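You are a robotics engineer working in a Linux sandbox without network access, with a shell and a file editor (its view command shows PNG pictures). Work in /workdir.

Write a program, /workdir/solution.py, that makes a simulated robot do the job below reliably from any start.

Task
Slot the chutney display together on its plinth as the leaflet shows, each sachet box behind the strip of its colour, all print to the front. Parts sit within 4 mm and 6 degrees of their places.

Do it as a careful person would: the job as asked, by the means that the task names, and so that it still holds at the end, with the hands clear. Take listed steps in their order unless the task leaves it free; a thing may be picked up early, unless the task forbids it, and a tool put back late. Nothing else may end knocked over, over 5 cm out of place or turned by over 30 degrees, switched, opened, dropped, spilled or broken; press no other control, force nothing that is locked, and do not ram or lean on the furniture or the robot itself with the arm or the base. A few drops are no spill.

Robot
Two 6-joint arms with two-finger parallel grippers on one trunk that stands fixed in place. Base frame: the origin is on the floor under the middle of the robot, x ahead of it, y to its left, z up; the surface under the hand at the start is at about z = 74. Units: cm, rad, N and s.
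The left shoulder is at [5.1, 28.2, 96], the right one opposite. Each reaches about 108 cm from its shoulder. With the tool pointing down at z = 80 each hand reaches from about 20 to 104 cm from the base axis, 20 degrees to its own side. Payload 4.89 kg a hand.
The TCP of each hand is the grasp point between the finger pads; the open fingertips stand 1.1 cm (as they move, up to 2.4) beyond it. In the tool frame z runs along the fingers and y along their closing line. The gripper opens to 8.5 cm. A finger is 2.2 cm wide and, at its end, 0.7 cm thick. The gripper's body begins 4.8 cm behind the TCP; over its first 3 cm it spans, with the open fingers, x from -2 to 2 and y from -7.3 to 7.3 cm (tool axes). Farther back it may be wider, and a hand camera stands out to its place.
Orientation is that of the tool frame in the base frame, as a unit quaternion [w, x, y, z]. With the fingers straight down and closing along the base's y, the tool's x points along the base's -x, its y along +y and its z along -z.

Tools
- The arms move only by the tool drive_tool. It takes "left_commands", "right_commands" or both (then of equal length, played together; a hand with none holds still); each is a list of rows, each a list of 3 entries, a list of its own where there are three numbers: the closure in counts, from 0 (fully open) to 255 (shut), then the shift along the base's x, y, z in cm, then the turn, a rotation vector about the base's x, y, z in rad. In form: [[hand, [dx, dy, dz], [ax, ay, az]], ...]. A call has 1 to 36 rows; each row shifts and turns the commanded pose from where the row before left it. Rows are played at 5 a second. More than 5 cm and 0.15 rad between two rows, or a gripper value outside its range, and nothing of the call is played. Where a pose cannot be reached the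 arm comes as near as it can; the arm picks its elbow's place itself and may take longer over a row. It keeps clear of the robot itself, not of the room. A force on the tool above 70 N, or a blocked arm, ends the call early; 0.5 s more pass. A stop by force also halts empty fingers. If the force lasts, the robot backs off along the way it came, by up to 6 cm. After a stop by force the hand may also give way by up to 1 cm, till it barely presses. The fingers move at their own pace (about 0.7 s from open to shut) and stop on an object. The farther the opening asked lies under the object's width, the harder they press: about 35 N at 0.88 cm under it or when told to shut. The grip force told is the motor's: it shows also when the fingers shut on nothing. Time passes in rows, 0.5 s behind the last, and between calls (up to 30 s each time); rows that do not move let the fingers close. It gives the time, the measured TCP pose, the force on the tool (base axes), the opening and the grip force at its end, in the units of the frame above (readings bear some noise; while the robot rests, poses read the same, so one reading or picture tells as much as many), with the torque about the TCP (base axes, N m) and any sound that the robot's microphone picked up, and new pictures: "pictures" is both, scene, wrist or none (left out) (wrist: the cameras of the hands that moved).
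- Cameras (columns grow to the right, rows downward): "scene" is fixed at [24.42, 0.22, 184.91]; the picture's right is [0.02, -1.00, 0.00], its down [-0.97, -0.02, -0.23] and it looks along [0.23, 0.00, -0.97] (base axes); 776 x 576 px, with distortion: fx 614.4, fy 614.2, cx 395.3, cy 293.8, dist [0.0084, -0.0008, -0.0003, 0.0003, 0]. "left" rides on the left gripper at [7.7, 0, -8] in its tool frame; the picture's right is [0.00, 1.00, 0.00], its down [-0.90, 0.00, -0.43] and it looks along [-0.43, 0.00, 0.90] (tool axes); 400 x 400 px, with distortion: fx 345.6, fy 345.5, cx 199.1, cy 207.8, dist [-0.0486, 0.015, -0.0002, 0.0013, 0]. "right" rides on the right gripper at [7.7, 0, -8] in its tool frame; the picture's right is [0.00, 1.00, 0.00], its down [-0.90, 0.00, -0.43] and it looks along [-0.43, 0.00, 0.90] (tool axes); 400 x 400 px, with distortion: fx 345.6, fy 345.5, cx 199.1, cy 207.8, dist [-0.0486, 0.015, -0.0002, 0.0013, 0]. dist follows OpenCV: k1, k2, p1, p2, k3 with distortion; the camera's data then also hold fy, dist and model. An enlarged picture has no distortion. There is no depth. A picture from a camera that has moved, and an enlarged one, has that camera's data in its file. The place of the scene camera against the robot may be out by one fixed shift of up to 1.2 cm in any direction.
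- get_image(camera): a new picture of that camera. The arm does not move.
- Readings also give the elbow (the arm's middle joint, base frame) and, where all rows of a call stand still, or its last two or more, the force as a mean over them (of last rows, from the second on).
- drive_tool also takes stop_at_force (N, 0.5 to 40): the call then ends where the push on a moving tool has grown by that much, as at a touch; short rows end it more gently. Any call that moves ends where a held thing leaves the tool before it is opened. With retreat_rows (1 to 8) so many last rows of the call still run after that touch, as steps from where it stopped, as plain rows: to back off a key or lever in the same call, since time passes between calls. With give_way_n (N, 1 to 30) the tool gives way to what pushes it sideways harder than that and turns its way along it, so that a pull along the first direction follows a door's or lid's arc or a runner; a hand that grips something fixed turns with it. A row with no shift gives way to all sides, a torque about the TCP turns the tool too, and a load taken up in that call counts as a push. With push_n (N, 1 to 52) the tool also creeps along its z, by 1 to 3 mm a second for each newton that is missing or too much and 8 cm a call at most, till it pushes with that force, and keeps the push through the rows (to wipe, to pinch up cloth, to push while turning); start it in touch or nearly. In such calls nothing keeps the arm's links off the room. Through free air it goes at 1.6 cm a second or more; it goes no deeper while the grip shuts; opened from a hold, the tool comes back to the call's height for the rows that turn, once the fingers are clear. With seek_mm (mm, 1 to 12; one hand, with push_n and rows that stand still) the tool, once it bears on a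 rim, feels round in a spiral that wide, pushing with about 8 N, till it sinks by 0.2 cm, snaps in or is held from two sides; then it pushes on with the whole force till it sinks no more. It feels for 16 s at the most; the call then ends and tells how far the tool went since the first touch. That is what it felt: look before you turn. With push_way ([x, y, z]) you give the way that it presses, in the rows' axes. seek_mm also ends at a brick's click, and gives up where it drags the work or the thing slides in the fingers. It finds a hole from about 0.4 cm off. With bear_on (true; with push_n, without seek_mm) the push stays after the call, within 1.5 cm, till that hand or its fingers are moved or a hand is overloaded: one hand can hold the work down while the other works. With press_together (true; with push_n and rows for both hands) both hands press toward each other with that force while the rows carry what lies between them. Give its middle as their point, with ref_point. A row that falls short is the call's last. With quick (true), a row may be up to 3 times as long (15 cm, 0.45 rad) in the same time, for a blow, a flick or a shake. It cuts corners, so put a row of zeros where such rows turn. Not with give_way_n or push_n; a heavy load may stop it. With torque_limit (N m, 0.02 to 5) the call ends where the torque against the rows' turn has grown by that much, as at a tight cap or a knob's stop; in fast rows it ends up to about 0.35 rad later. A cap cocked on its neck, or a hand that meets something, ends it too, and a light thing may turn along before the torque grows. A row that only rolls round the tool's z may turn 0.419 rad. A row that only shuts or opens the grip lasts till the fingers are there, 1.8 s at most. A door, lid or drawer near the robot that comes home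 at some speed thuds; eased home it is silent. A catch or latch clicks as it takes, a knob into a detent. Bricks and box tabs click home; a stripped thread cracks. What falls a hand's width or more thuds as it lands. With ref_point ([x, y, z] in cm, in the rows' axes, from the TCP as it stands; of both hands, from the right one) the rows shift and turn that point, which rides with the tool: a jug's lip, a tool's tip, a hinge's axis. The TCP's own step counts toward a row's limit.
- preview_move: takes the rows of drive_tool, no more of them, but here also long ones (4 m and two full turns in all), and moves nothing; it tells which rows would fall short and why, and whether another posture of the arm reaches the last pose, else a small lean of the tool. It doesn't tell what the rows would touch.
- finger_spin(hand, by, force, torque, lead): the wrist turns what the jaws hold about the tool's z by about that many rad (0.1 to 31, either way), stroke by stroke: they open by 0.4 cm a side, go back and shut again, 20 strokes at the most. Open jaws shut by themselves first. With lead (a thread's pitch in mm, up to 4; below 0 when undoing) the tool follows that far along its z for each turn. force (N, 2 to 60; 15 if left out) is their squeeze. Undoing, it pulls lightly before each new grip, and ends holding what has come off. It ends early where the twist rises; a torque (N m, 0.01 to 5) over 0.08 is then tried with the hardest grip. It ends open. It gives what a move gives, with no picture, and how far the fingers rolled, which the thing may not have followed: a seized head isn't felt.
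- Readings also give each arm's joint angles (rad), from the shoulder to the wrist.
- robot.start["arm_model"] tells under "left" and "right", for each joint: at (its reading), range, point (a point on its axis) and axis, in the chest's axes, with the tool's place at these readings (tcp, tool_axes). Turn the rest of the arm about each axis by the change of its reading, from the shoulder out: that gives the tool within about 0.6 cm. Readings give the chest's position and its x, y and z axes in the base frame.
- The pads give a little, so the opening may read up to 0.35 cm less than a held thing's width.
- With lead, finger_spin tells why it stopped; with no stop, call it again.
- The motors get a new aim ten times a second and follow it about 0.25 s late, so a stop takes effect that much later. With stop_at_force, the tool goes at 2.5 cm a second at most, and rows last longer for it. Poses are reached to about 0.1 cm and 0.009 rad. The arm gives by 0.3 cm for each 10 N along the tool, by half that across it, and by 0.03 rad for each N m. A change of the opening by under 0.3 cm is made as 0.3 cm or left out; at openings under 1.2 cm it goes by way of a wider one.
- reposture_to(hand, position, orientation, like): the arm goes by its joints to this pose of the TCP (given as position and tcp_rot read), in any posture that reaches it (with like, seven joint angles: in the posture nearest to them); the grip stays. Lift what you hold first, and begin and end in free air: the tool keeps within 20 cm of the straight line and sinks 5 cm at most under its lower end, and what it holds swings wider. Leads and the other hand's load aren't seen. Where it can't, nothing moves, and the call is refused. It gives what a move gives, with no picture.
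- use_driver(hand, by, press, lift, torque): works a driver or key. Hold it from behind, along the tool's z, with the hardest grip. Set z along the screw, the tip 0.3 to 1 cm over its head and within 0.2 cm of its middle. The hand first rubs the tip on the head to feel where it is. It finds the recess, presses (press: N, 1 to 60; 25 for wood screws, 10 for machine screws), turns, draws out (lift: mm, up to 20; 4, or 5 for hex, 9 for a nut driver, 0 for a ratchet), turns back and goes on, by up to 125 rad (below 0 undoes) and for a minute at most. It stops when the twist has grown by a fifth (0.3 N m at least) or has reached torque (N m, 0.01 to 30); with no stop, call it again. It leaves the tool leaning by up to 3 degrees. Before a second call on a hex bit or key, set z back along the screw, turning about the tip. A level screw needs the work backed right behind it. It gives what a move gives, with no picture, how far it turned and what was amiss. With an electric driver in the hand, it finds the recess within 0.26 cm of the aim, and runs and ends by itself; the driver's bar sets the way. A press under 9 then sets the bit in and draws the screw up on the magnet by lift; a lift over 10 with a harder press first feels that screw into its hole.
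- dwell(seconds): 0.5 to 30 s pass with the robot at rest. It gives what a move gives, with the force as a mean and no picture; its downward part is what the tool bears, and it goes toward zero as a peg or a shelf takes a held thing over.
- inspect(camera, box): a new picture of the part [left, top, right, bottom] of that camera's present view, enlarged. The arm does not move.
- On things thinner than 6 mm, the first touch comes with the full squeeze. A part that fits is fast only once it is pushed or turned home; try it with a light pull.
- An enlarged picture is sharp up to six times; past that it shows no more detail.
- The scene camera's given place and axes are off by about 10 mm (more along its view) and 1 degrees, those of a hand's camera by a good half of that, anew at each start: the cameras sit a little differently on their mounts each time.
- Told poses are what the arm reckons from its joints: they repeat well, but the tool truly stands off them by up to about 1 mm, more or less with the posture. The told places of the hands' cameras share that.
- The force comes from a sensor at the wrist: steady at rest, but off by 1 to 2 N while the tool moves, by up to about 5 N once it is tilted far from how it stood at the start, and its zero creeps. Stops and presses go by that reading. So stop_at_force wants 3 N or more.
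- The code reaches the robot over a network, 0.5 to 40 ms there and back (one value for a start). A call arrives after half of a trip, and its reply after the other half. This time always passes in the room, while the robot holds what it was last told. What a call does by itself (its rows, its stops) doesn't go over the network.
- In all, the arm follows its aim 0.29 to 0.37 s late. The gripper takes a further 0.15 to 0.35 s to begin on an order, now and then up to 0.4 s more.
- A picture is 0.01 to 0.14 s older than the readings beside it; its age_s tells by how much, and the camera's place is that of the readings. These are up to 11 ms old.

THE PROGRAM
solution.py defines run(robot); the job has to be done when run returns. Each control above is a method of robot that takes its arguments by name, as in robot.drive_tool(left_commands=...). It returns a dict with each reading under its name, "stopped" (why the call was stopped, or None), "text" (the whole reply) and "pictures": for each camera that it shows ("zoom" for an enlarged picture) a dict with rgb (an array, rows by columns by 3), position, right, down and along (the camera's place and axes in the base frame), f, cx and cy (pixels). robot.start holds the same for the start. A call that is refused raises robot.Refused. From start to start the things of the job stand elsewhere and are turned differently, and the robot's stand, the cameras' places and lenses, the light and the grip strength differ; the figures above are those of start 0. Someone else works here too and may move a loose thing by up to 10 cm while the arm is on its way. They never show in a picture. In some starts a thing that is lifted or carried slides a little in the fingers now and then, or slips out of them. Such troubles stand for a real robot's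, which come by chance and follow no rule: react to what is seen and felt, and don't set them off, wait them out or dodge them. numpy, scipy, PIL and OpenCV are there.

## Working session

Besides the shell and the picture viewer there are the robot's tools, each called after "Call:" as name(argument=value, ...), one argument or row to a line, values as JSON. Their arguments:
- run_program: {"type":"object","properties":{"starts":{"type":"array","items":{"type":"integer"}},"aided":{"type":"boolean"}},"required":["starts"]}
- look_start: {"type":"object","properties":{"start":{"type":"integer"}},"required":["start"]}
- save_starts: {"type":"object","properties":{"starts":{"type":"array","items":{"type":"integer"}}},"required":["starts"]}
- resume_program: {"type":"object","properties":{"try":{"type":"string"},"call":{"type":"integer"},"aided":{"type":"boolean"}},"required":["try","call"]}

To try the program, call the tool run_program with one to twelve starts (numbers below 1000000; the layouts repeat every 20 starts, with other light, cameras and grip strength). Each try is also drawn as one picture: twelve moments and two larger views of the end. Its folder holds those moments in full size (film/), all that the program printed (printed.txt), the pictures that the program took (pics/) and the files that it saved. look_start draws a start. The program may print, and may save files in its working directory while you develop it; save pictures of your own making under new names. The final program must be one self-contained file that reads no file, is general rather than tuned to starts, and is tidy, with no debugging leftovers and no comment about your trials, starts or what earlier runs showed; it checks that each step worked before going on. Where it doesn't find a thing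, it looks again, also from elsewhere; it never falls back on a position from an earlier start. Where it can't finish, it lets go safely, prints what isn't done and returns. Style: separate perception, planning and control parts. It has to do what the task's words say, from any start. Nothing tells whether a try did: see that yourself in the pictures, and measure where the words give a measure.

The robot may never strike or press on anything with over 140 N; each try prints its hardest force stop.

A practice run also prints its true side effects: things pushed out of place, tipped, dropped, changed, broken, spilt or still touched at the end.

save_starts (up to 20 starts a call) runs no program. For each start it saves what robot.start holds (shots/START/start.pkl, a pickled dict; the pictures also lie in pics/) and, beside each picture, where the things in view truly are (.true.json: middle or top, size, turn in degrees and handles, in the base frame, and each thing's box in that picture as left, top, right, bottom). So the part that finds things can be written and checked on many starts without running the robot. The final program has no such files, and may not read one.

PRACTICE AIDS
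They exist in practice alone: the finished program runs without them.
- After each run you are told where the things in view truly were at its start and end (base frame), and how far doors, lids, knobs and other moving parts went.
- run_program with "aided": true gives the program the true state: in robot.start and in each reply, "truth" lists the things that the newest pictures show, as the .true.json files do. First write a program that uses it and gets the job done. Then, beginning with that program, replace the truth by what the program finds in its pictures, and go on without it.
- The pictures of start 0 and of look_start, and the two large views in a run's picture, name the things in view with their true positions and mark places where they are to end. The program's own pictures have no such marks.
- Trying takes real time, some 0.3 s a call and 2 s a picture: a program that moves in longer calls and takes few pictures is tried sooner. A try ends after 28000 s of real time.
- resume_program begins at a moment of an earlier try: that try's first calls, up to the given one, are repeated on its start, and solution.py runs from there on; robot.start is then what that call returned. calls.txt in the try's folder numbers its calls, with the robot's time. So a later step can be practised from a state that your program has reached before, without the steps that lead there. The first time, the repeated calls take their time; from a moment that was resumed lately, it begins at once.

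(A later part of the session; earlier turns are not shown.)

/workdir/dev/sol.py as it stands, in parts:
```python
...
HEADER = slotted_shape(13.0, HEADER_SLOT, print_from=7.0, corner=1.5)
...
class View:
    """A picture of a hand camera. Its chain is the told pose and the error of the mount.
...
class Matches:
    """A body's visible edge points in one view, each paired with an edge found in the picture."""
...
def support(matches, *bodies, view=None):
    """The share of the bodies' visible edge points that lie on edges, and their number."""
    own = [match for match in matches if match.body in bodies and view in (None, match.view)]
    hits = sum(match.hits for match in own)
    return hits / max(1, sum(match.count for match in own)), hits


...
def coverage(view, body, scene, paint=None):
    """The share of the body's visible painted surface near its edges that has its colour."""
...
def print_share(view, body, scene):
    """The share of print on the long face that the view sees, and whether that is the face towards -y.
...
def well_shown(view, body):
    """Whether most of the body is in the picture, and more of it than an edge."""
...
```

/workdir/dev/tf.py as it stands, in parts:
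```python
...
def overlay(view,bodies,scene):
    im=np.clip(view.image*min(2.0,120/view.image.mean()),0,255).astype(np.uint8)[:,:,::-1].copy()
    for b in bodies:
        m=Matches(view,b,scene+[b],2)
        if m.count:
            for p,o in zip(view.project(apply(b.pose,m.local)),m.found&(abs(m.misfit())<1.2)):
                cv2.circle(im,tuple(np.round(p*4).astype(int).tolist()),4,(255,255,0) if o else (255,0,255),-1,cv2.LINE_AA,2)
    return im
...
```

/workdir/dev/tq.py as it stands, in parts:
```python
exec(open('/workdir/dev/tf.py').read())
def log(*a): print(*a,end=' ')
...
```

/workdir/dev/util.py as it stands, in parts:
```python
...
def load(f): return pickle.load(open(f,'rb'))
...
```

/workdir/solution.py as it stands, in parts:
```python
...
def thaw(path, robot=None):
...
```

View /tmp/a.png

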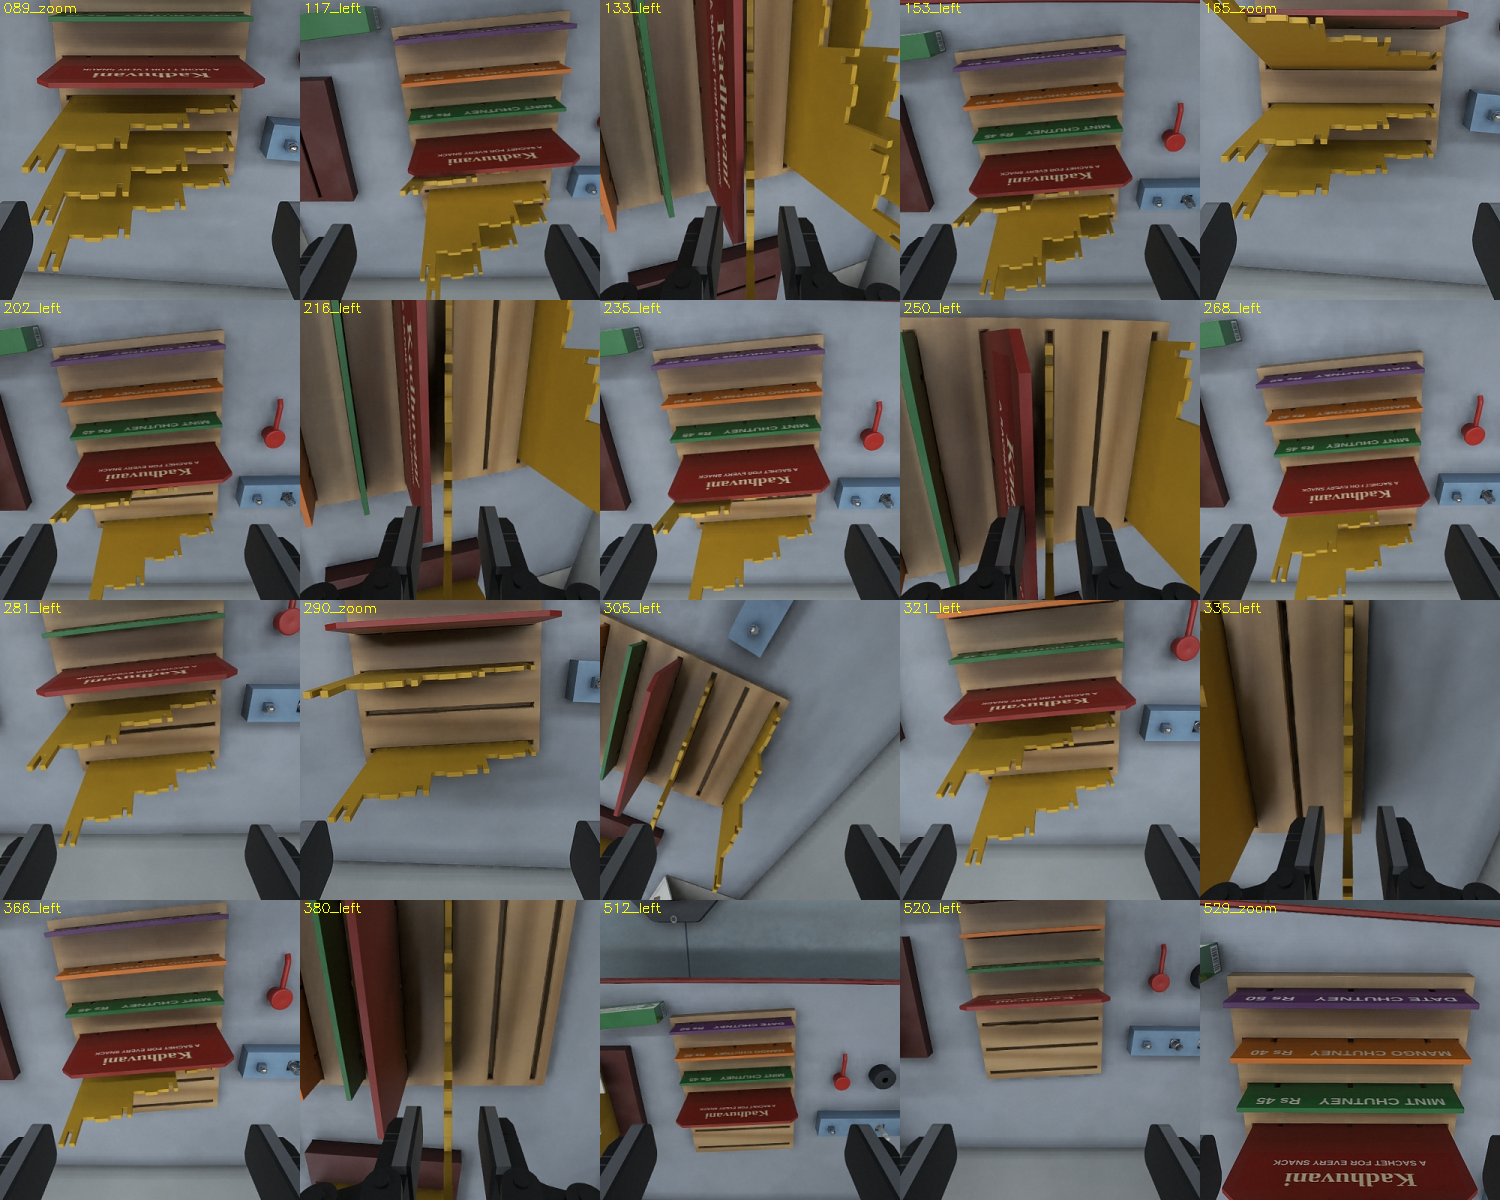

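```bash
cd /workdir && grep -n "put down\|inspect red\|inspect green\|grasp green\|grasp red\|SETB" runs/061_start41/log.txt | cut -c1-170; grep -n -A32 "^def refit" src/30_perception.py; grep -n -B1 -A14 "^def lies_loose\|^def stored" src/*.py; cat runs/060_start41/pics/560_zoom.json | cut -c1-600
```

```text
190:  429 inspect green [51.81 28.74 77.53] yaw -84.9 tilt 0.6 True 1 1
194:  436 grasp green [51.81 28.73 77.55] yaw -84.8 tilt 1.1 opening 2.7 width 0.5 [0.   0.   4.55] True 1 [-84.82   0.1   -1.14]
263:  560 inspect green [41.    6.95 76.56] yaw -84.4 tilt 0.0 True 1 1
267:  567 grasp green [40.96  6.86 76.59] yaw -84.5 tilt 0.1 opening 3.9 width 2.8 [0.  0.  3.9] True 1 [-84.45   0.    -0.06]
311:  650 inspect red [ 33.71 -31.94  81.04] yaw 89.9 tilt 1.4 False 0 1
315:  661 SETBACK header it was no longer where it had been seen
321:  667 inspect red [57.27 29.23 80.99] yaw -84.9 tilt 4.4 True 1 1
325:  673 grasp red [57.25 29.19 80.98] yaw -84.9 tilt 4.4 opening 2.7 width 0.5 [0.  0.  9.7] True 1 [-84.87  -0.47   4.4 ]
550:def refit(views, bodies, scene, reaches):
551-    """Measures loose bodies anew. Returns those that the views bear out; the others keep their poses."""
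552-    for body in bodies:
553-        body.chain[0].loosen(lies_loose(body.shape))
554-    matches = fit(views, bodies, scene, reaches)
555-    dump("refit", views, matches); log("   support", ["%.2f/%d/%.2f" % (*support(matches, b, view=v), coverage(v, b, scene)) for b in bodies for v in views])  #DEV
556-    found = [body for body in bodies if confirmed(views, matches, body, scene)]
557-    for body in bodies:
558-        if body not in found:
559-            body.chain[0].T = body.chain[0].prior
560-    return found
561-
562-
563-def face_print_forward(view, body, scene):
564-    """Turns the body's pose round if its print is on the face towards +y. Returns whether it could tell."""
565-    seen = print_share(view, body, scene)
566-    log("   print", seen)  #DEV
567-    if seen is None:
568-        return False
569-    share, front = seen
570-    if (share > 0.04) != front and body.shape is not FLAG:
571-        body.chain[0].T = body.pose @ HALF_TURN
572-    return True
573-
574-
575-def sits(body, place):
576-    """Whether the body is at the place, well within what the job allows.
577-
578-    The flag goes by its foot. A squeezed box shows its height less well than the rest.
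579-    """
580-    shape, T = body.shape, inverse(place) @ body.pose
581-    height = 0.6 if shape is SQUEEZED_BOX else 0.28
582-    foot = shape.points[shape.points[:, 2] < 0.01]
src/30_perception.py-412-
src/30_perception.py:413:def lies_loose(shape):
src/30_perception.py-414-    """How far a first guess at the pose of a part that stands somewhere may be out."""
src/30_perception.py-415-    lean = 0.002 if shape in (TREAD, BOX) else 0.04 if shape is FLAG else 0.02
src/30_perception.py-416-    return [1.0, 1.0, 0.08, lean, 0.02 if shape is FLAG else 0.002, 0.1]
src/30_perception.py-417-
src/30_perception.py-418-
src/30_perception.py-419-def confirmed(views, matches, body, scene):
src/30_perception.py-420-    """Whether each view bears the fitted body out by its edges and its colour, which blurs on a star's points."""
src/30_perception.py-421-    for view in views:
src/30_perception.py-422-        share, hits = support(matches, body, view=view)
src/30_perception.py-423-        if share < 0.6 or hits < 15 or coverage(view, body, scene) < (0.52 if body.shape is FLAG else 0.72):
src/30_perception.py-424-            return False
src/30_perception.py-425-    return True
src/30_perception.py-426-
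src/30_perception.py-427-
--
src/30_perception.py-436-
src/30_perception.py:437:def stored(part, T):
src/30_perception.py-438-    """A loose body of this part's sort in its holder."""
src/30_perception.py-439-    return Body(part.kind.shape, part.colour, Joint(T, lies_loose(part.kind.shape)), sunk=part.kind.sunk)
src/30_perception.py-440-
src/30_perception.py-441-
src/30_perception.py-442-def held(part, tool, in_hand):
src/30_perception.py-443-    """The part as a body between the pads, where it may slide and swing."""
src/30_perception.py-444-    slide = (0.5, 0.015, 0.5, 0.03 if part.kind is TREADS else 0.006, 0.05, 0.005)
src/30_perception.py-445-    shape = part.kind.shape
src/30_perception.py-446-    if shape is BOX:
src/30_perception.py-447-        shape = SQUEEZED_BOX if abs(in_hand[1, 1]) > 0.5 else FLATTENED_BOX
src/30_perception.py-448-    return Body(shape, part.colour, Joint(tool), Joint(np.eye(4), slide), Joint(in_hand))
src/30_perception.py-449-
src/30_perception.py-450-
src/30_perception.py-451-def next_slots(part, table, scene):
{"position": [39.66, 26.83, 109.05], "right": [-0.0668, 0.9978, 0.0017], "down": [0.9224, 0.0612, 0.3813], "along": [0.3803, 0.0269, -0.9245], "f": 500.7, "cx": 200.5, "cy": 189.9, "age_s": 0.039}
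```

```bash
cd /workdir && cat src/30_perception.py | grep -v '#DEV$' | sed -n 1,420p
```

```text
# ======================================================================================
# Perception
# ======================================================================================

# Ranges of hue (degrees) and saturation, once the table top is balanced to grey.
COLOURS = {
    "maroon": (-6, 18, 0.26, 0.56),
    "red": (-4, 14, 0.50, 1.1),
    "orange": (17, 30, 0.57, 1.1),
    "gold": (35, 52, 0.58, 1.1),
    "yellow": (43, 60, 0.66, 1.1),
    "green": (72, 155, 0.20, 1.1),
    "purple": (275, 345, 0.15, 1.1),
    "cream": (22, 62, 0.085, 0.27),
    "wood": (24, 44, 0.26, 0.58),
}
MIN_CONTRAST = 0.06
PIXEL_NOISE = 0.8


def table_tint(rgb):
    """The commonest nearly grey colour in a picture of the table."""
    pixels = rgb[::4, ::4].reshape(-1, 3) + 1.0
    pixels = pixels[(pixels.min(1) > 40) & (pixels.max(1) < 250)]
    chroma = np.log(pixels / pixels[:, [1]])
    middle = np.array([-0.05, 0.0, 0.1])
    for radius in (0.25, 0.15, 0.1, 0.07):
        distance = np.linalg.norm(chroma - middle, axis=1)
        middle = np.median(chroma[distance <= max(radius, np.percentile(distance, 5))], axis=0)
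    return np.exp(middle)


def colour_likeness(hsv, colour):
    hue_from, hue_to, sat_from, sat_to = COLOURS[colour]
    hue, saturation, value = cv2.split(hsv)
    hue_off = np.abs((hue - (hue_from + hue_to) / 2 + 180) % 360 - 180) - (hue_to - hue_from) / 2
    sat_off = np.maximum((sat_from - saturation) / (0.3 * sat_from), (saturation - sat_to) / 0.1)
    return np.clip(0.5 - hue_off / 8, 0, 1) * np.clip(0.5 - sat_off, 0, 1) * np.clip(value / 8 - 1, 0, 1)


def sample(image, pixels):
    """The image's values at an array (rows, columns, 2) of pixels."""
    pixels = pixels.astype(np.float32)
    return cv2.remap(image, pixels[..., 0], pixels[..., 1], cv2.INTER_CUBIC, borderMode=cv2.BORDER_REPLICATE)


def disc(radius):
    return cv2.getStructuringElement(cv2.MORPH_ELLIPSE, (2 * radius + 1,) * 2)


class Joint:
    """One link in a chain of poses. With a spread (3 shifts, 3 turns) a fit may change it."""

    def __init__(self, T, spread=None):
        self.T = T.copy()
        self.loosen(spread)

    def loosen(self, spread):
        """Takes the present value as what is expected, give or take the spread."""
        self.prior = self.T.copy()
        self.spread = None if spread is None else np.maximum(np.array(spread, float), 1e-5)


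def chain_pose(chain):
    T = np.eye(4)
    for joint in chain:
        T = T @ joint.T
    return T


class Body:
    """A shape of one colour at the end of a chain of poses. A holder may hide its foot."""

    def __init__(self, shape, colour, *chain, sunk=0.0):
        self.shape, self.colour, self.chain = shape, colour, chain
        self.exposed = shape.points[:, 2] > sunk if sunk else np.ones(len(shape.points), bool)

    @property
    def pose(self):
        return chain_pose(self.chain)

    @property
    def centre(self):
        return apply(self.pose, self.shape.centre)

    @property
    def corners(self):
        return apply(self.pose, self.shape.corners)


class View:
    """A picture of a hand camera. Its chain is the told pose and the error of the mount.

    The screens are the robot's own parts that may stand in the picture. Without a tint, the
    camera's colour cast is taken from the picture itself.
    """

    def __init__(self, picture, mount, screens=(), tint=None):
        self.focal = np.array([picture["f"], picture.get("fy", picture["f"])])
        self.middle = np.array([picture["cx"], picture["cy"]])
        self.lens = np.array([[self.focal[0], 0, self.middle[0]], [0, self.focal[1], self.middle[1]], [0, 0, 1]])
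        told = pose_from_axes(*(picture[key] for key in ("position", "right", "down", "along")))
        self.chain = (Joint(pose(told[:3, 3], turn_of(told))), mount)
        self.screens = list(screens)
        self.tint = table_tint(picture["rgb"]) if tint is None else tint
        image = cv2.GaussianBlur(picture["rgb"].astype(np.float32), (0, 0), 0.6) / np.float32(self.tint)
        self.size = np.array(image.shape[1::-1])
        if "dist" in picture:
            maps = cv2.initUndistortRectifyMap(self.lens, np.array(picture["dist"], float), None, self.lens,
                                               image.shape[1::-1], cv2.CV_32FC1)
            image = np.maximum(sample(image, np.dstack(maps)), 0)
        self.image = image
        self.hsv = cv2.cvtColor(cv2.GaussianBlur(image, (0, 0), 0.7), cv2.COLOR_RGB2HSV)
        self._likeness = {}

    @property
    def pose(self):
        return chain_pose(self.chain)

    @property
    def eye(self):
        return self.pose[:3, 3]

    def project(self, points):
        """Pixels of points in the base frame."""
        local = apply(inverse(self.pose), points)
        return self.middle + self.focal * local[..., :2] / np.maximum(local[..., 2:], 0.1)

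    def cast(self, pixels, height):
        """The points at this height that the pixels show."""
        rays = np.column_stack([(pixels - self.middle) / self.focal, np.ones(len(pixels))]) @ self.pose[:3, :3].T
        return self.eye + rays * (height - self.eye[2]) / np.minimum(rays[:, 2:], -0.05)

    def frames(self, pixels, margin=3):
        return np.all((pixels > margin) & (pixels < self.size - 1 - margin), axis=-1)

    def sees(self, points, bodies=()):
        """Which points are in the picture with neither a gripper nor one of the bodies before them."""
        seen = self.frames(self.project(points))
        for body in list(bodies) + self.screens:
            if seen.any():
                back = inverse(body.pose)
                seen[seen] = ~body.shape.hides(apply(back, points[seen]), apply(back, self.eye))
        return seen

    def likeness(self, colour):
        """How well each pixel fits the colour, from 0 to 1."""
        if colour not in self._likeness:
            self._likeness[colour] = colour_likeness(self.hsv, colour)
        return self._likeness[colour]


def facing_edges(shape, eye, focal, reach=0.5):
    """Which edge points face an eye given in the shape's frame, which are on the outline, and which show paint."""
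    to_eye = eye - shape.points
    distance = np.linalg.norm(to_eye, axis=1)
    to_eye /= distance[:, None]
    facing = (shape.normals * to_eye).sum(2)
    outline = facing.min(0) <= 0
    keep = (facing.max(0) > 0) & (np.abs((shape.tangents * to_eye).sum(1)) < 0.96)
    # A crease is left out where the outline lies within a search's reach of it, in pixels.
    keep &= outline | (facing.min(0) * shape.thickness * focal / distance > reach + 1)
    return keep, outline, shape.painted & np.any((facing > 0) & shape.paint(*shape.rims.T).T, axis=0)


class Matches:
    """A body's visible edge points in one view, each paired with an edge found in the picture."""

    STEP = 0.5

    def __init__(self, view, body, scene, reach):
        self.view, self.body = view, body
        shape, T = body.shape, body.pose
        points = apply(T, shape.points)
        keep, outline, painted = facing_edges(shape, apply(inverse(T), view.eye), view.focal[0], reach)
        keep &= body.exposed
        keep[keep] = view.sees(points[keep], [body] + [other for other in scene if other is not body])
        self.count = int(keep.sum())
        self.local = shape.points[keep]
        self.found = np.zeros(self.count, bool)
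        self.pixels = view.project(points[keep])
        along, outward = (view.project(apply(T, self.local + 0.05 * way[keep])) - self.pixels
                          for way in (shape.tangents, shape.normals.sum(0)))
        along /= np.maximum(np.linalg.norm(along, axis=1, keepdims=True), 1e-9)
        self.normals = along[:, ::-1] * (1, -1)
        self.normals[(self.normals * outward).sum(1) < 0] *= -1
        if self.count:
            self._find_edges(along, outline[keep, None], painted[keep, None], reach)

    def _find_edges(self, along, outline, painted, reach):
        offsets = np.arange(-reach - 1.5, reach + 1.6, self.STEP)
        line = self.pixels[:, None] + offsets[:, None] * self.normals[:, None]
        profile = np.mean([sample(self.view.image, line + k * along[:, None]) for k in (-1.2, 0, 1.2)], axis=0)
        change = profile[:, 4:] - profile[:, :-4]
        slope = np.linalg.norm(change, axis=2) / (profile.mean(axis=(1, 2))[:, None] + 30)
        before, peak, after = slope[:, :-2], slope[:, 1:-1], slope[:, 2:]
        offsets, line = offsets[3:-3], line[:, 3:-3]
        inside, outside = (np.clip(sample(self.view.likeness(self.body.colour), line + k * self.normals[:, None]), 0, 1)
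                           for k in (-2.2, 2.2))
        possible = ~painted | (np.where(outline, inside, np.maximum(inside, outside)) > 0.15)
        typical = np.where(outline, inside * (1 - outside), np.minimum(inside, outside))
        merit = peak / (peak + 0.2) * (0.5 + typical) * np.exp(-(offsets / reach) ** 2)
        merit *= possible & (peak >= before) & (peak > after) & (peak > MIN_CONTRAST)
        best = merit.argmax(1)
        at = np.arange(self.count), best
        self.found = merit[at] > 0
        bend = np.minimum(before[at] - 2 * peak[at] + after[at], -1e-9)
        offset = offsets[best] + self.STEP * np.clip((before[at] - after[at]) / (2 * bend), -0.5, 0.5)
        self.pixels = self.pixels + offset[:, None] * self.normals
        self.trust = np.where(self.found, peak[at] / (peak[at] + 0.1), 0)

    def misfit(self, points=None):
        """How many pixels each edge point lies off its edge."""
        points = apply(self.body.pose, self.local) if points is None else points
        return ((self.view.project(points) - self.pixels) * self.normals).sum(1)

    @property
    def hits(self):
        pixels_per_cm = self.view.focal[0] / np.linalg.norm(apply(self.body.pose, self.local) - self.view.eye, axis=1)
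        return int((self.found & (np.abs(self.misfit()) < np.maximum(1.2, 0.07 * pixels_per_cm))).sum())

    def equations(self, columns, scale):
        """Normal equations for the free joints, with outliers weighed down."""
        points = apply(self.body.pose, self.local)
        misfit = self.misfit(points)
        slope = np.column_stack([(self.misfit(points + 0.01 * e) - misfit) / 0.01 for e in np.eye(3)])
        J = np.zeros((self.count, 6 * len(columns)))
        for chain, sign in ((self.body.chain, 1), (self.view.chain, -1)):
            for k, joint in enumerate(chain):
                if joint in columns:
                    F = chain_pose(chain[:k + 1])
                    turning = np.cross(points - F[:3, 3], slope)
                    J[:, columns[joint]] += sign * np.hstack([slope @ F[:3, :3], turning @ F[:3, :3]])
        weight = self.trust / (1 + (misfit / scale) ** 2) ** 2 / PIXEL_NOISE ** 2
        return J.T @ (J * weight[:, None]), J.T @ (misfit * weight)


def fit(views, bodies, scene=(), reaches=(4, 3, 2, 2), only=None):
    """Moves all free joints, or only the one, so that the bodies' edges lie on those in the views.

    Each round looks for edges within its reach, in pixels. The scene holds further bodies that
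    may hide them. Returns the last round's matches.
    """
    chains = [thing.chain for thing in list(views) + list(bodies)]
    free = dict.fromkeys(joint for chain in chains for joint in chain
                         if joint.spread is not None and only in (None, joint))
    columns = {joint: slice(6 * k, 6 * k + 6) for k, joint in enumerate(free)}
    scene = list(dict.fromkeys(list(bodies) + list(scene)))
    for reach in reaches:
        matches = [Matches(view, body, scene, reach) for view in views for body in bodies]
        for _ in range(3 if free else 0):
            H = np.diag(np.concatenate([joint.spread ** -2 for joint in free]))
            g = H @ np.concatenate([difference(joint.prior, joint.T) for joint in free])
            for match in matches:
                if match.count:
                    dH, dg = match.equations(columns, 0.6 * reach)
                    H, g = H + dH, g + dg
            step = -np.linalg.solve(H, g)
            for joint, column in columns.items():
                joint.T = joint.T @ pose(*step[column].reshape(2, 3))
    return matches


def support(matches, *bodies, view=None):
    """The share of the bodies' visible edge points that lie on edges, and their number."""
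    own = [match for match in matches if match.body in bodies and view in (None, match.view)]
    hits = sum(match.hits for match in own)
    return hits / max(1, sum(match.count for match in own)), hits


def follow_slide(views, body, scene):
    """Fits a body that may have slid or turned on the second joint of its chain. The first view shows it best."""
    joint, start = body.chain[1], body.chain[1].T
    results = []
    for turn in (None, 0, 0.2, -0.2, 0.45, -0.45):
        joint.T = start @ pose(turn=(0, turn or 0, 0))
        if turn is not None:
            fit(views[:1], [body], scene, (22, 16, 12, 9), only=joint)
            fit(views, [body], scene, (14, 10), only=joint)
        matches = fit(views, [body], scene, (7, 5, 3, 2), only=joint)
        results.append((support(matches, body)[0], joint.T))
        if results[-1][0] > 0.85:
            break
    joint.T = max(results, key=lambda result: result[0])[1]


def fit_with_display(views, body, display, scene):
    """Fits the display and a body by it, first each alone and then both together."""
    fit(views, display, scene + [body], (7, 5, 3))
    follow_slide(views, body, scene)
    return fit(views, display + [body], scene, (4, 3, 2, 2))


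def edge_maps(view, colour, slack):
    """For 8 directions, how near each pixel is to an edge of that direction beside the colour."""
    image = np.log(cv2.GaussianBlur(view.image, (0, 0), 0.8) + 25)
    gx, gy = (cv2.Sobel(image, cv2.CV_32F, *order) / 8 for order in ((1, 0), (0, 1)))
    xx, yy, xy = (gx * gx).sum(2), (gy * gy).sum(2), (gx * gy).sum(2)
    direction = np.arctan2(2 * xy, xx - yy) / 2
    strength = np.clip(np.sqrt(xx + yy) / 0.05 - 0.3, 0, 1) * cv2.dilate(view.likeness(colour), disc(3))
    maps = []
    for k in range(8):
        response = cv2.GaussianBlur(strength * np.cos(direction - k * np.pi / 8) ** 12, (0, 0), 1.0)
        graded = (cv2.dilate(response, disc(slack)) + cv2.dilate(response, disc(slack // 2))) / 2
        maps.append(np.pad(graded, 1))
    return np.array(maps, np.float32)


def candidates(view, pattern, slack=5, count=8):
    """Likely poses of a body that lies like the pattern, anywhere and turned any way."""
    shape, colour, rest = pattern.shape, pattern.colour, pattern.pose
    anchor = apply(rest, shape.anchor)
    mask = cv2.morphologyEx((view.likeness(colour) > 0.4).astype(np.uint8), cv2.MORPH_OPEN, disc(1))
    spots = view.cast(np.argwhere(cv2.dilate(mask, disc(2))[::2, ::2])[:, ::-1] * 2.0, anchor[2])
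    pitch = 0.12 * slack
    spots = np.unique(np.round(spots[:, :2] / pitch), axis=0) * pitch
    spots = spots[np.linalg.norm(spots - view.eye[:2], axis=1) < 55]
    maps = edge_maps(view, colour, slack)
    camera = view.lens @ inverse(view.pose)[:3]
    tiles = np.floor(spots / 10)
    found = []
    for tile in np.unique(tiles, axis=0):
        group = spots[(tiles == tile).all(1)]
        middle = group.mean(0)
        moves = ((group - middle) @ camera[:, :2].T).astype(np.float32)
        for yaw in np.arange(-np.pi, np.pi, 0.014 * slack):
            T = upright(*middle, 0, yaw) @ shifted(rest, (-anchor[0], -anchor[1], 0))
            keep = facing_edges(shape, apply(inverse(T), view.eye), view.focal[0])[0]
            keep = np.flatnonzero(keep & shape.painted & pattern.exposed)
            keep = keep[np.linspace(0, len(keep) - 1, 60).astype(int)]
            points = apply(T, shape.points[keep])
            along = view.project(points + 0.05 * shape.tangents[keep] @ T[:3, :3].T) - view.project(points)
            bins = np.round(np.arctan2(-along[:, 0], along[:, 1]) * 8 / np.pi).astype(int) % 8
            rays = moves[:, None] + (points @ camera[:, :3].T + camera[:, 3]).astype(np.float32)
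            pixels = np.clip(rays[..., :2] / np.maximum(rays[..., 2:], 1) + 1.5, 0, view.size + 1).astype(int)
            scores = maps[bins, pixels[..., 1], pixels[..., 0]].mean(1)
            for best in np.argsort(-scores)[:3]:
                found.append((scores[best], shifted(T, (*(group[best] - middle), 0))))
    poses = []
    for score, T in sorted(found, key=lambda entry: -entry[0]):
        if score < 0.2 or len(poses) == count:
            break
        if not any(same_spot(shape, T, other, 1.2) for other in poses):
            poses.append(T)
    return poses


def same_spot(shape, first, second, margin):
    """Whether the shape fills the same room at both poses, whichever way round."""
    a, b = apply(first, shape.corners), apply(second, shape.corners)
    if shape is RIB:
        return np.linalg.norm(a - b, axis=1).max() < margin
    return np.linalg.norm(a[:, None] - b, axis=2).min(1).max() < margin


def coverage(view, body, scene, paint=None):
    """The share of the body's visible painted surface near its edges that has its colour."""
    shape = body.shape
    facing = ((apply(inverse(body.pose), view.eye) - shape.rims) * shape.normals).sum(2) > 0
    points = apply(body.pose, shape.rims[facing & (paint or shape.paint)(*shape.rims.T).T & body.exposed])
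    points = points[view.sees(points, set(scene) | {body})]
    if not len(points):
        return 0.0
    return float(np.mean(sample(cv2.dilate(view.likeness(body.colour), disc(1)), view.project(points)[None]) > 0.3))


def print_share(view, body, scene):
    """The share of print on the long face that the view sees, and whether that is the face towards -y.

    None where the view shows too little of either face.
    """
    x0, x1, z0, z1 = body.shape.print_area
    eye = apply(inverse(body.pose), view.eye) - (0, 0, (z0 + z1) / 2)
    front = eye[1] < 0
    face = body.shape.prisms[0]
    x, z = np.meshgrid(np.linspace(x0, x1, 90), np.linspace(z0, z1, 14))
    y = face.lower[1] if front else face.upper[1]
    points = apply(body.pose, np.column_stack([x.ravel(), np.full(x.size, y), z.ravel()]))
    seen = view.sees(points, scene)
    if abs(eye[1]) < 0.22 * np.linalg.norm(eye) or seen.mean() < 0.4:
        return None
    colours = np.log(np.maximum(sample(view.image, view.project(points[seen])[None])[0], 0) + 10)
    chroma = colours - colours.mean(1, keepdims=True)
    plain = np.median(chroma, axis=0)
    odd = np.linalg.norm(chroma - plain, axis=1) > 0.05 + 0.3 * np.linalg.norm(plain)
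    return float(odd.mean()), front


def print_agrees(views, body, scene):
    """From 1, where the views show print on the body's front only, to -1, where they show it on its back."""
    if body.shape.print_area is None or body.shape is FLAG:
        return 0
    seen = [print_share(view, body, scene) for view in views]
    votes = [1 if (share > 0.04) == front else -1 for share, front in filter(None, seen)]
    return np.mean(votes) if votes else 0


def label_agrees(views, body, scene):
    """From 1, where the views show the grey labels on a box's ends by its foot, to -1, where it is upside down."""
    votes = []
    for view in views if body.shape in (BOX, SQUEEZED_BOX, FLATTENED_BOX) else ():
        end = apply(inverse(body.pose), view.eye)[0]
        spots = apply(body.pose, [(np.sign(end) * BOX.upper[0], 0, z) for z in (LABEL_HEIGHT, 5.6 - LABEL_HEIGHT)])
        if abs(end) > 13 and view.sees(spots, scene).all():
            low, high = sample(view.hsv[..., 1], view.project(spots)[None])[0]
            votes.append(np.clip((high - low) / 0.15, -1, 1))
    return np.mean(votes) if votes else 0


def lies_loose(shape):
    """How far a first guess at the pose of a part that stands somewhere may be out."""
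    lean = 0.002 if shape in (TREAD, BOX) else 0.04 if shape is FLAG else 0.02
    return [1.0, 1.0, 0.08, lean, 0.02 if shape is FLAG else 0.002, 0.1]


def confirmed(views, matches, body, scene):
    """Whether each view bears the fitted body out by its edges and its colour, which blurs on a star's points."""
    for view in views:
```

```bash
cd /workdir && grep -v '#DEV$' src/30_perception.py | sed -n '420,545p'; sed -n 1,45p runs/061_start41/log.txt | cut -c1-190
```

```text
    for view in views:
        share, hits = support(matches, body, view=view)
        if share < 0.6 or hits < 15 or coverage(view, body, scene) < (0.52 if body.shape is FLAG else 0.72):
            return False
    return True


def well_shown(view, body):
    """Whether most of the body is in the picture, and more of it than an edge."""
    shape = body.shape
    eye = unit(apply(inverse(body.pose), view.eye) - shape.centre)
    size = shape.upper - shape.lower
    breadth = np.abs(eye) @ (size.prod() / size) / size.max()
    return breadth > 1.2 and view.sees(apply(body.pose, shape.points[shape.painted])).mean() > 0.75


def stored(part, T):
    """A loose body of this part's sort in its holder."""
    return Body(part.kind.shape, part.colour, Joint(T, lies_loose(part.kind.shape)), sunk=part.kind.sunk)


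def held(part, tool, in_hand):
    """The part as a body between the pads, where it may slide and swing."""
    slide = (0.5, 0.015, 0.5, 0.03 if part.kind is TREADS else 0.006, 0.05, 0.005)
    shape = part.kind.shape
    if shape is BOX:
        shape = SQUEEZED_BOX if abs(in_hand[1, 1]) > 0.5 else FLATTENED_BOX
    return Body(shape, part.colour, Joint(tool), Joint(np.eye(4), slide), Joint(in_hand))


def next_slots(part, table, scene):
    """The poses in which a board would stand beside the known ones, either way round."""
    boards = [body for body in scene if {body.shape, part.kind.shape} <= {RIB, STRIP, HEADER}]
    return [upright(*apply(board.pose, (0, y, 0))[:2], table + part.kind.rest, yaw_of(board.pose) + turn)
            for board, y, turn in itertools.product(boards, (-STAND_PITCH, STAND_PITCH), (0, np.pi))]


def find(view, wanted, table, scene):
    """The bodies that the view shows and that are not in the scene yet, the clearest first.

    wanted lists parts, each with how many of its sort there are at the most.
    """
    guesses = {stored(part, T): most for part, most in wanted for T in next_slots(part, table, scene)
               + candidates(view, stored(part, upright(0, 0, table + part.kind.rest)), count=8 * most)}
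    found, rating = [], {}
    while True:
        known = list(scene) + found
        for guess in list(guesses):
            if guess not in rating:
                matches = fit([view], [guess], known, (7, 5, 3, 2))
                share, hits = support(matches, guess)
                good = hits > 35 and well_shown(view, guess) and confirmed([view], matches, guess, known)
                rating[guess] = share * (1 - 10 / hits) if good else 0
            alike = sum(other.shape is guess.shape and other.colour == guess.colour for other in found)
            if alike >= guesses[guess] or any(overlaps(guess, other) for other in known):
                del guesses[guess]
        best = max(guesses, key=rating.get, default=None)
        if best is None or rating[best] < 0.68:
            return found
        found.append(best)
        rating = {guess: rating[guess] for guess in guesses if np.linalg.norm(guess.centre - best.centre) > 20}


def overlaps(first, second):
    """Whether two bodies claim the same room."""
    if np.linalg.norm(first.centre - second.centre) > first.shape.radius + second.shape.radius:
        return False
    points = apply(inverse(second.pose) @ first.pose, first.shape.points)
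    return np.mean(second.shape.distance(points) < 0.6) > 0.15


def face_plinth_forward(views, plinth):
    """Turns the plinth's pose round if its flag hole shows at the opposite corner."""
    holes = np.array([[apply(plinth.pose @ turn, (FLAG_HOLE[0] + dx, FLAG_HOLE[1], PLINTH_TOP - 0.1))
                       for dx in (0, -2.2)] for turn in (np.eye(4), HALF_TURN)])
    darkening = np.zeros(2)
    for view in views:
        brightness = sample(view.hsv[..., 2], view.project(holes))
        darkening += view.sees(holes[:, 0]) * (1 - brightness[:, 0] / np.maximum(brightness[:, 1], 1))
    if darkening[1] > darkening[0]:
        plinth.chain[0].T = plinth.pose @ HALF_TURN


def calibrate(views, mount, plinth):
    """Fits a camera's mount and the plinth to views from all round, the last of them from close by.

    Returns whether they agree.
    """
    mount.loosen([0.8, 0.8, 1.5, 0.02, 0.02, 0.02])
    plinth.chain[0].loosen([2, 2, 0.5, 0.0005, 0.0005, 0.1])
    fit(views[:-1], [plinth], reaches=(30, 24, 18, 14, 10, 8, 6, 4, 3))
    for view in views:
        view.chain[0].loosen([0.04] * 3 + [0.0008] * 3)
    matches = fit(views, [plinth], reaches=(8, 5, 3, 2, 2))
    agreed = all(support(matches, plinth, view=view)[0] > 0.65 for view in views)
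    mount.loosen(None)
    face_plinth_forward(views, plinth)
    return agreed


def find_plinth(view, table):
    """The plinth as a camera that is not calibrated yet shows it, or None."""
    rated = []
    for T in candidates(view, Body(PLINTH, "maroon", Joint(upright(0, 0, table))), slack=9, count=4):
        guess = Body(PLINTH, "maroon", Joint(T, [2, 2, 2, 0.02, 0.02, 0.1]))
        share, hits = support(fit([view], [guess], reaches=(16, 12, 8, 5, 3, 2)), guess)
        if share > 0.7 and hits > 150:
            rated.append((share * hits, guess.pose))
    if not rated:
        return None
    T = max(rated, key=lambda entry: entry[0])[1]
    return Body(PLINTH, "maroon", Joint(upright(*T[:2, 3], table, yaw_of(T))))


def follow_display(view, display):
    """Moves the display, plinth first, to where the view shows it. Returns whether it does show it."""
    joint = display[0].chain[0]
    rated = [(0.7, False, joint.T)]
    for T in candidates(view, display[0], slack=9, count=6):
        joint.T = T if T[:3, 0] @ rated[0][2][:3, 0] > 0 else T @ HALF_TURN
        joint.loosen([2, 2, 0.05, 0.0005, 0.0005, 0.1])
        share, hits = support(fit([view], display, reaches=(16, 12, 8, 5, 3, 2), only=joint), *display)
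        rated.append((share * (hits > 150), True, joint.T))
    _, found, joint.T = max(rated, key=lambda entry: entry[0])
    return found

   26    dump 1 calibrate
   26    support ['0.99/362', '0.99/309', '1.00/322', '1.00/321', '1.00/364', '0.11/12'] ['[-0.01 -0.01 -0.02 ', '[-0.00  0.01 -0.04 ', '[ 0.00  0.01  0.01 ', '[-0.01  0.01  0.02 ', '[-0.01 
   26    hole [ 4.44 -0.23]
   26 calibrated right False [-0.08  0.17  1.    0.   -0.    0.01] maroon [58.74 -7.06 75.29] yaw -89.8 tilt 0.0
   61    dump 2 calibrate
   61    support ['0.99/361', '0.98/312', '0.99/320', '1.00/322', '1.00/365', '0.91/97'] ['[-0.01 -0.00 -0.03 ', '[ 0.01  0.01 -0.02 ', '[ 0.02  0.00  0.04 ', '[ 0.02 -0.00  0.01 ', '[-0.02 
   61    hole [ 4.38 -0.23]
   61 calibrated right True [-0.2   0.15  1.08  0.    0.    0.01] maroon [62.72 -0.29 75.19] yaw -89.4 tilt 0.0
   85    dump 3 calibrate
   85    support ['0.99/360', '1.00/306', '1.00/321', '1.00/322', '1.00/364', '0.87/104'] ['[-0.01 -0.02 -0.03 ', '[ 0.02  0.01 -0.02 ', '[-0.01  0.00  0.00 ', '[ 0.00  0.00  0.02 ', '[-0.01
   85    hole [ 4.13 -0.24]
   85 calibrated left True [-0.03 -0.6   0.2   0.01  0.   -0.  ] maroon [62.81 -0.34 75.19] yaw -89.3 tilt 0.0
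   93 search: missing [('left rib', 3), ('lowest tread', 3), ('orange strip', 1), ('green strip', 1), ('purple strip', 1), ('orange box', 1), ('green box', 1), ('purple box', 1), ('header', 
   98 search: missing [('left rib', 3), ('orange strip', 1), ('green strip', 1), ('purple strip', 1), ('green box', 1), ('flag', 1)]
  107 search: missing [('left rib', 2), ('green box', 1), ('flag', 1)]
  112 search: missing [('left rib', 2), ('green box', 1)]
  116 search: missing [('green box', 1)]
  121 search: missing []
  121 stand [51.8  28.71 74.94]
  121    checkpoint 110 left rib
  126    dump 4 refit
  126    support ['0.93/168/1.00', '0.92/165/1.00']
  126 inspect gold [61.77 29.63 83.92] yaw -84.7 tilt 0.2 True 2 2
  132    dump 5 refit
  132    support ['0.93/167/1.00', '0.93/83/1.00', '0.91/164/1.00', '0.97/115/1.00']
  132 grasp gold [61.75 29.58 83.92] yaw -84.8 tilt 0.1 opening 2.7 width 0.5 [ 3.3  0.  11.6] True 1 [-84.8    0.04  -0.04]
  139 gripped 0.48 32.3 [-0.7  0.3  0.2]
  141 lifted True [ 0.2 -0.5 -0.3] 0.48
  141 carry left rib [ 8  9 23 23 23 23 11 10 10 10 10 10 10  8  8]
  149    hypotheses [0.33 0.96]
  149    dump 6 measure
  149    support ['0.97/169', '0.96/87', '0.99/286', '0.91/102'] slip [-0.89  0.02  0.15 |  0.00 20.02  0.15] plinth [ 0.05 -0.01  0.00 |  0.01 -0.01 -0.08] view [-0.10 -0.06 -0.04 |  
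  149    display 0.99 cover 1.00  print None
  149 line up left rib [-3.71 -0.01  1.83 |  0.02 20.03  0.24] ribs 
  151    dump 7 measure
  151    support ['0.95/169', '0.89/81', '0.99/280', '0.97/87'] slip [-0.86  0.03  0.18 | -0.12 20.04  0.14] plinth [-0.00 -0.01 -0.03 |  0.01 -0.00 -0.04] view [-0.07 -0.07 -0.04 |  
  151    display 0.99 cover 1.00  print None
  151 line up left rib [-0.05  0.05 -0.05 |  0.08 -0.15  0.20] ribs 
  159 lowered left rib -0.04 [-1.8, 0.1, 2.5] [-0.13, -0.03, -0.06]
  159    dump 8 measure
  159    support ['0.95/122', '0.98/89', '0.93/244', '0.99/91'] slip [-0.88  0.02  0.13 | -0.04 19.82  0.08] plinth [-0.02  0.03  0.00 |  0.01 -0.01  0.05] view [-0.10 -0.06 -0.02 |  
  159    display 0.93 cover 0.99  print None
  159 seated? [-0.04 -0.01  0.02 | -0.32 -0.05  0.01]
  164    dump 9 measure
  164    support ['0.96/143', '0.99/150', '0.95/248', '0.95/127'] slip [-0.02  0.01 -0.02 | -0.09  0.06  0.11] plinth [-0.03 -0.02  0.00 |  0.01 -0.00 -0.07] view [-0.07 -0.05  0.01 |  
```

```bash
cd /workdir && cat dev/tf.py | head -40; ls runs/061_start41/*.pkl | head -5; ls runs/061_start41/pics | grep png | sed -n 20,34p | paste -s; grep -n -B2 -A12 "^HEADER\b\|^HEADER =" src/20_kit.py | head -60; grep -n "print_area" src/*.py
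```

```text
import sys; sys.path.insert(0,'/workdir/dev')
src=''.join(open(f).read() for f in sorted(__import__('glob').glob('/workdir/src/[0-9]*.py')))
exec(src); exec(open('/workdir/dev/snap.py').read())
import glob, time
np.set_printoptions(precision=2,suppress=True,linewidth=170)
V='-v' in sys.argv
def log(*a):
    if V: print(*a)
def dump(*a): pass
def pose6(T):
    d = difference(np.eye(4), T); return '[%5.2f %5.2f %5.2f | %5.2f %5.2f %5.2f]' % (*d[:3], *np.degrees(d[3:]))
def overlay(view,bodies,scene):
    im=np.clip(view.image*min(2.0,120/view.image.mean()),0,255).astype(np.uint8)[:,:,::-1].copy()
    for b in bodies:
        m=Matches(view,b,scene+[b],2)
        if m.count:
            for p,o in zip(view.project(apply(b.pose,m.local)),m.found&(abs(m.misfit())<1.2)):
                cv2.circle(im,tuple(np.round(p*4).astype(int).tolist()),4,(255,255,0) if o else (255,0,255),-1,cv2.LINE_AA,2)
    return im
KEY={'left rib': 'rib', 'lowest tread': 'tread', 'orange box': 'mango', 'green box': 'mint','header':'header','flag':'star flag','orange strip':'orange front','purple strip':'purple front','green strip':'green front'}
runs/061_start41/c0110.pkl
runs/061_start41/c0141.pkl
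runs/061_start41/c0170.pkl
runs/061_start41/c0199.pkl
runs/061_start41/c0228.pkl
072_right.png	075_right.png	080_left.png	084_left.png	087_left.png	091_left.png	094_left.png	098_left.png	104_right.png	109_right.png	114_left.png	119_right.png	123_left.png	128_right.png	133_zoom.png
97-TREAD = tread_shape()
98-STRIP = slotted_shape(6.0, STRIP_SLOT, print_from=3.0)
99:HEADER = slotted_shape(13.0, HEADER_SLOT, print_from=7.0, corner=1.5)
100-BOX = box_shape(2.8, 5.6)
101-SQUEEZED_BOX, FLATTENED_BOX = box_shape(2.66, 5.6), box_shape(2.8, 5.06)  # the carton gives in the grip
102-FLAG = flag_shape()
103-STAND = stand_shape()
104-
105-
106-@dataclass(frozen=True, eq=False)
107-class Kind:
108-    """What is common to parts of one shape, and how they are handled."""
109-    shape: Shape
110-    rest: float       # height of its foot over the table where it is stored
111-    sunk: float       # how much of it a holder or its own shadow hides there
src/10_geometry.py:161:    it does once that way is known. print_area is the printed rectangle (x and z ranges) of the face towards -y.
src/10_geometry.py:165:                 print_area=None):
src/10_geometry.py:166:        self.prisms, self.paint, self.coat, self.print_area = prisms, paint, coat, print_area
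src/20_kit.py:53:    return Shape([Prism(outline, 1, -BOARD / 2, BOARD / 2)], print_area=(-8.5, 8.5, print_from, height - 0.7))
src/20_kit.py:71:    return Shape([carton], paint=lambda x, y, z: z > top - 0.1, print_area=(-6.5, 6.5, 2.5, 5.0),
src/20_kit.py:92:                 anchor=(0, -0.55, 20.2), print_area=(-1.8, 1.8, 17.0, 19.0))
src/30_perception.py:375:    x0, x1, z0, z1 = body.shape.print_area
src/30_perception.py:394:    if body.shape.print_area is None or body.shape is FLAG:
src/60_job.py:272:        if body.shape.print_area and not face_print_forward(view, body, self.scene):
src/60_job.py:623:            log("   display %.2f" % support(matches, *self.display, view=views[0])[0], "cover %.2f" % coverage(views[0], body, self.scene), truth_error(self, body), "print", body.shape.print_area and print_share(views[0], body, self.scene))  #DEV
```

```bash
cd /workdir && cat > /tmp/t.py <<'E'
exec(open('/workdir/dev/tf.py').read())
import json
from PIL import Image
def pic(f):
    d=json.load(open(f.replace('.png','.json'))); d['rgb']=np.array(Image.open(f).convert('RGB')); return d
job=thaw('/workdir/runs/061_start41/c0110.pkl',None)
h=[b for b in job.loose if b.shape is HEADER][0]
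ims=[]
for n in ('109_right','104_right','114_left'):
    p=pic('/workdir/runs/061_start41/pics/%s.png'%n); arm=job.right if 'right' in n else job.left
    print(p.keys())
    v=View(p,arm.mount,[],arm.tint)
    m=[Matches(v,h,job.scene,2)]
    print(n,support(m,h),coverage(v,h,job.scene),print_share(v,h,job.scene),well_shown(v,h), v.eye)
    ims.append(cv2.resize(overlay(v,[h],job.scene),None,fx=1.3,fy=1.3))
cv2.imwrite('/tmp/a.png',np.hstack(ims))
E
python3 /tmp/t.py
```

```text
dict_keys(['position', 'right', 'down', 'along', 'f', 'cx', 'cy', 'fy', 'dist', 'model', 'age_s', 'rgb'])
109_right (0.8166666666666667, 49) 0.7379679144385026 None True [ 28.98 -32.27 121.03]
dict_keys(['position', 'right', 'down', 'along', 'f', 'cx', 'cy', 'fy', 'dist', 'model', 'age_s', 'rgb'])
104_right (0.0, 0) 0.0 None False [ 36.95  -5.17 121.04]
dict_keys(['position', 'right', 'down', 'along', 'f', 'cx', 'cy', 'fy', 'dist', 'model', 'age_s', 'rgb'])
114_left (0.0, 0) 0.0 None False [ 27.81  29.99 121.55]
```

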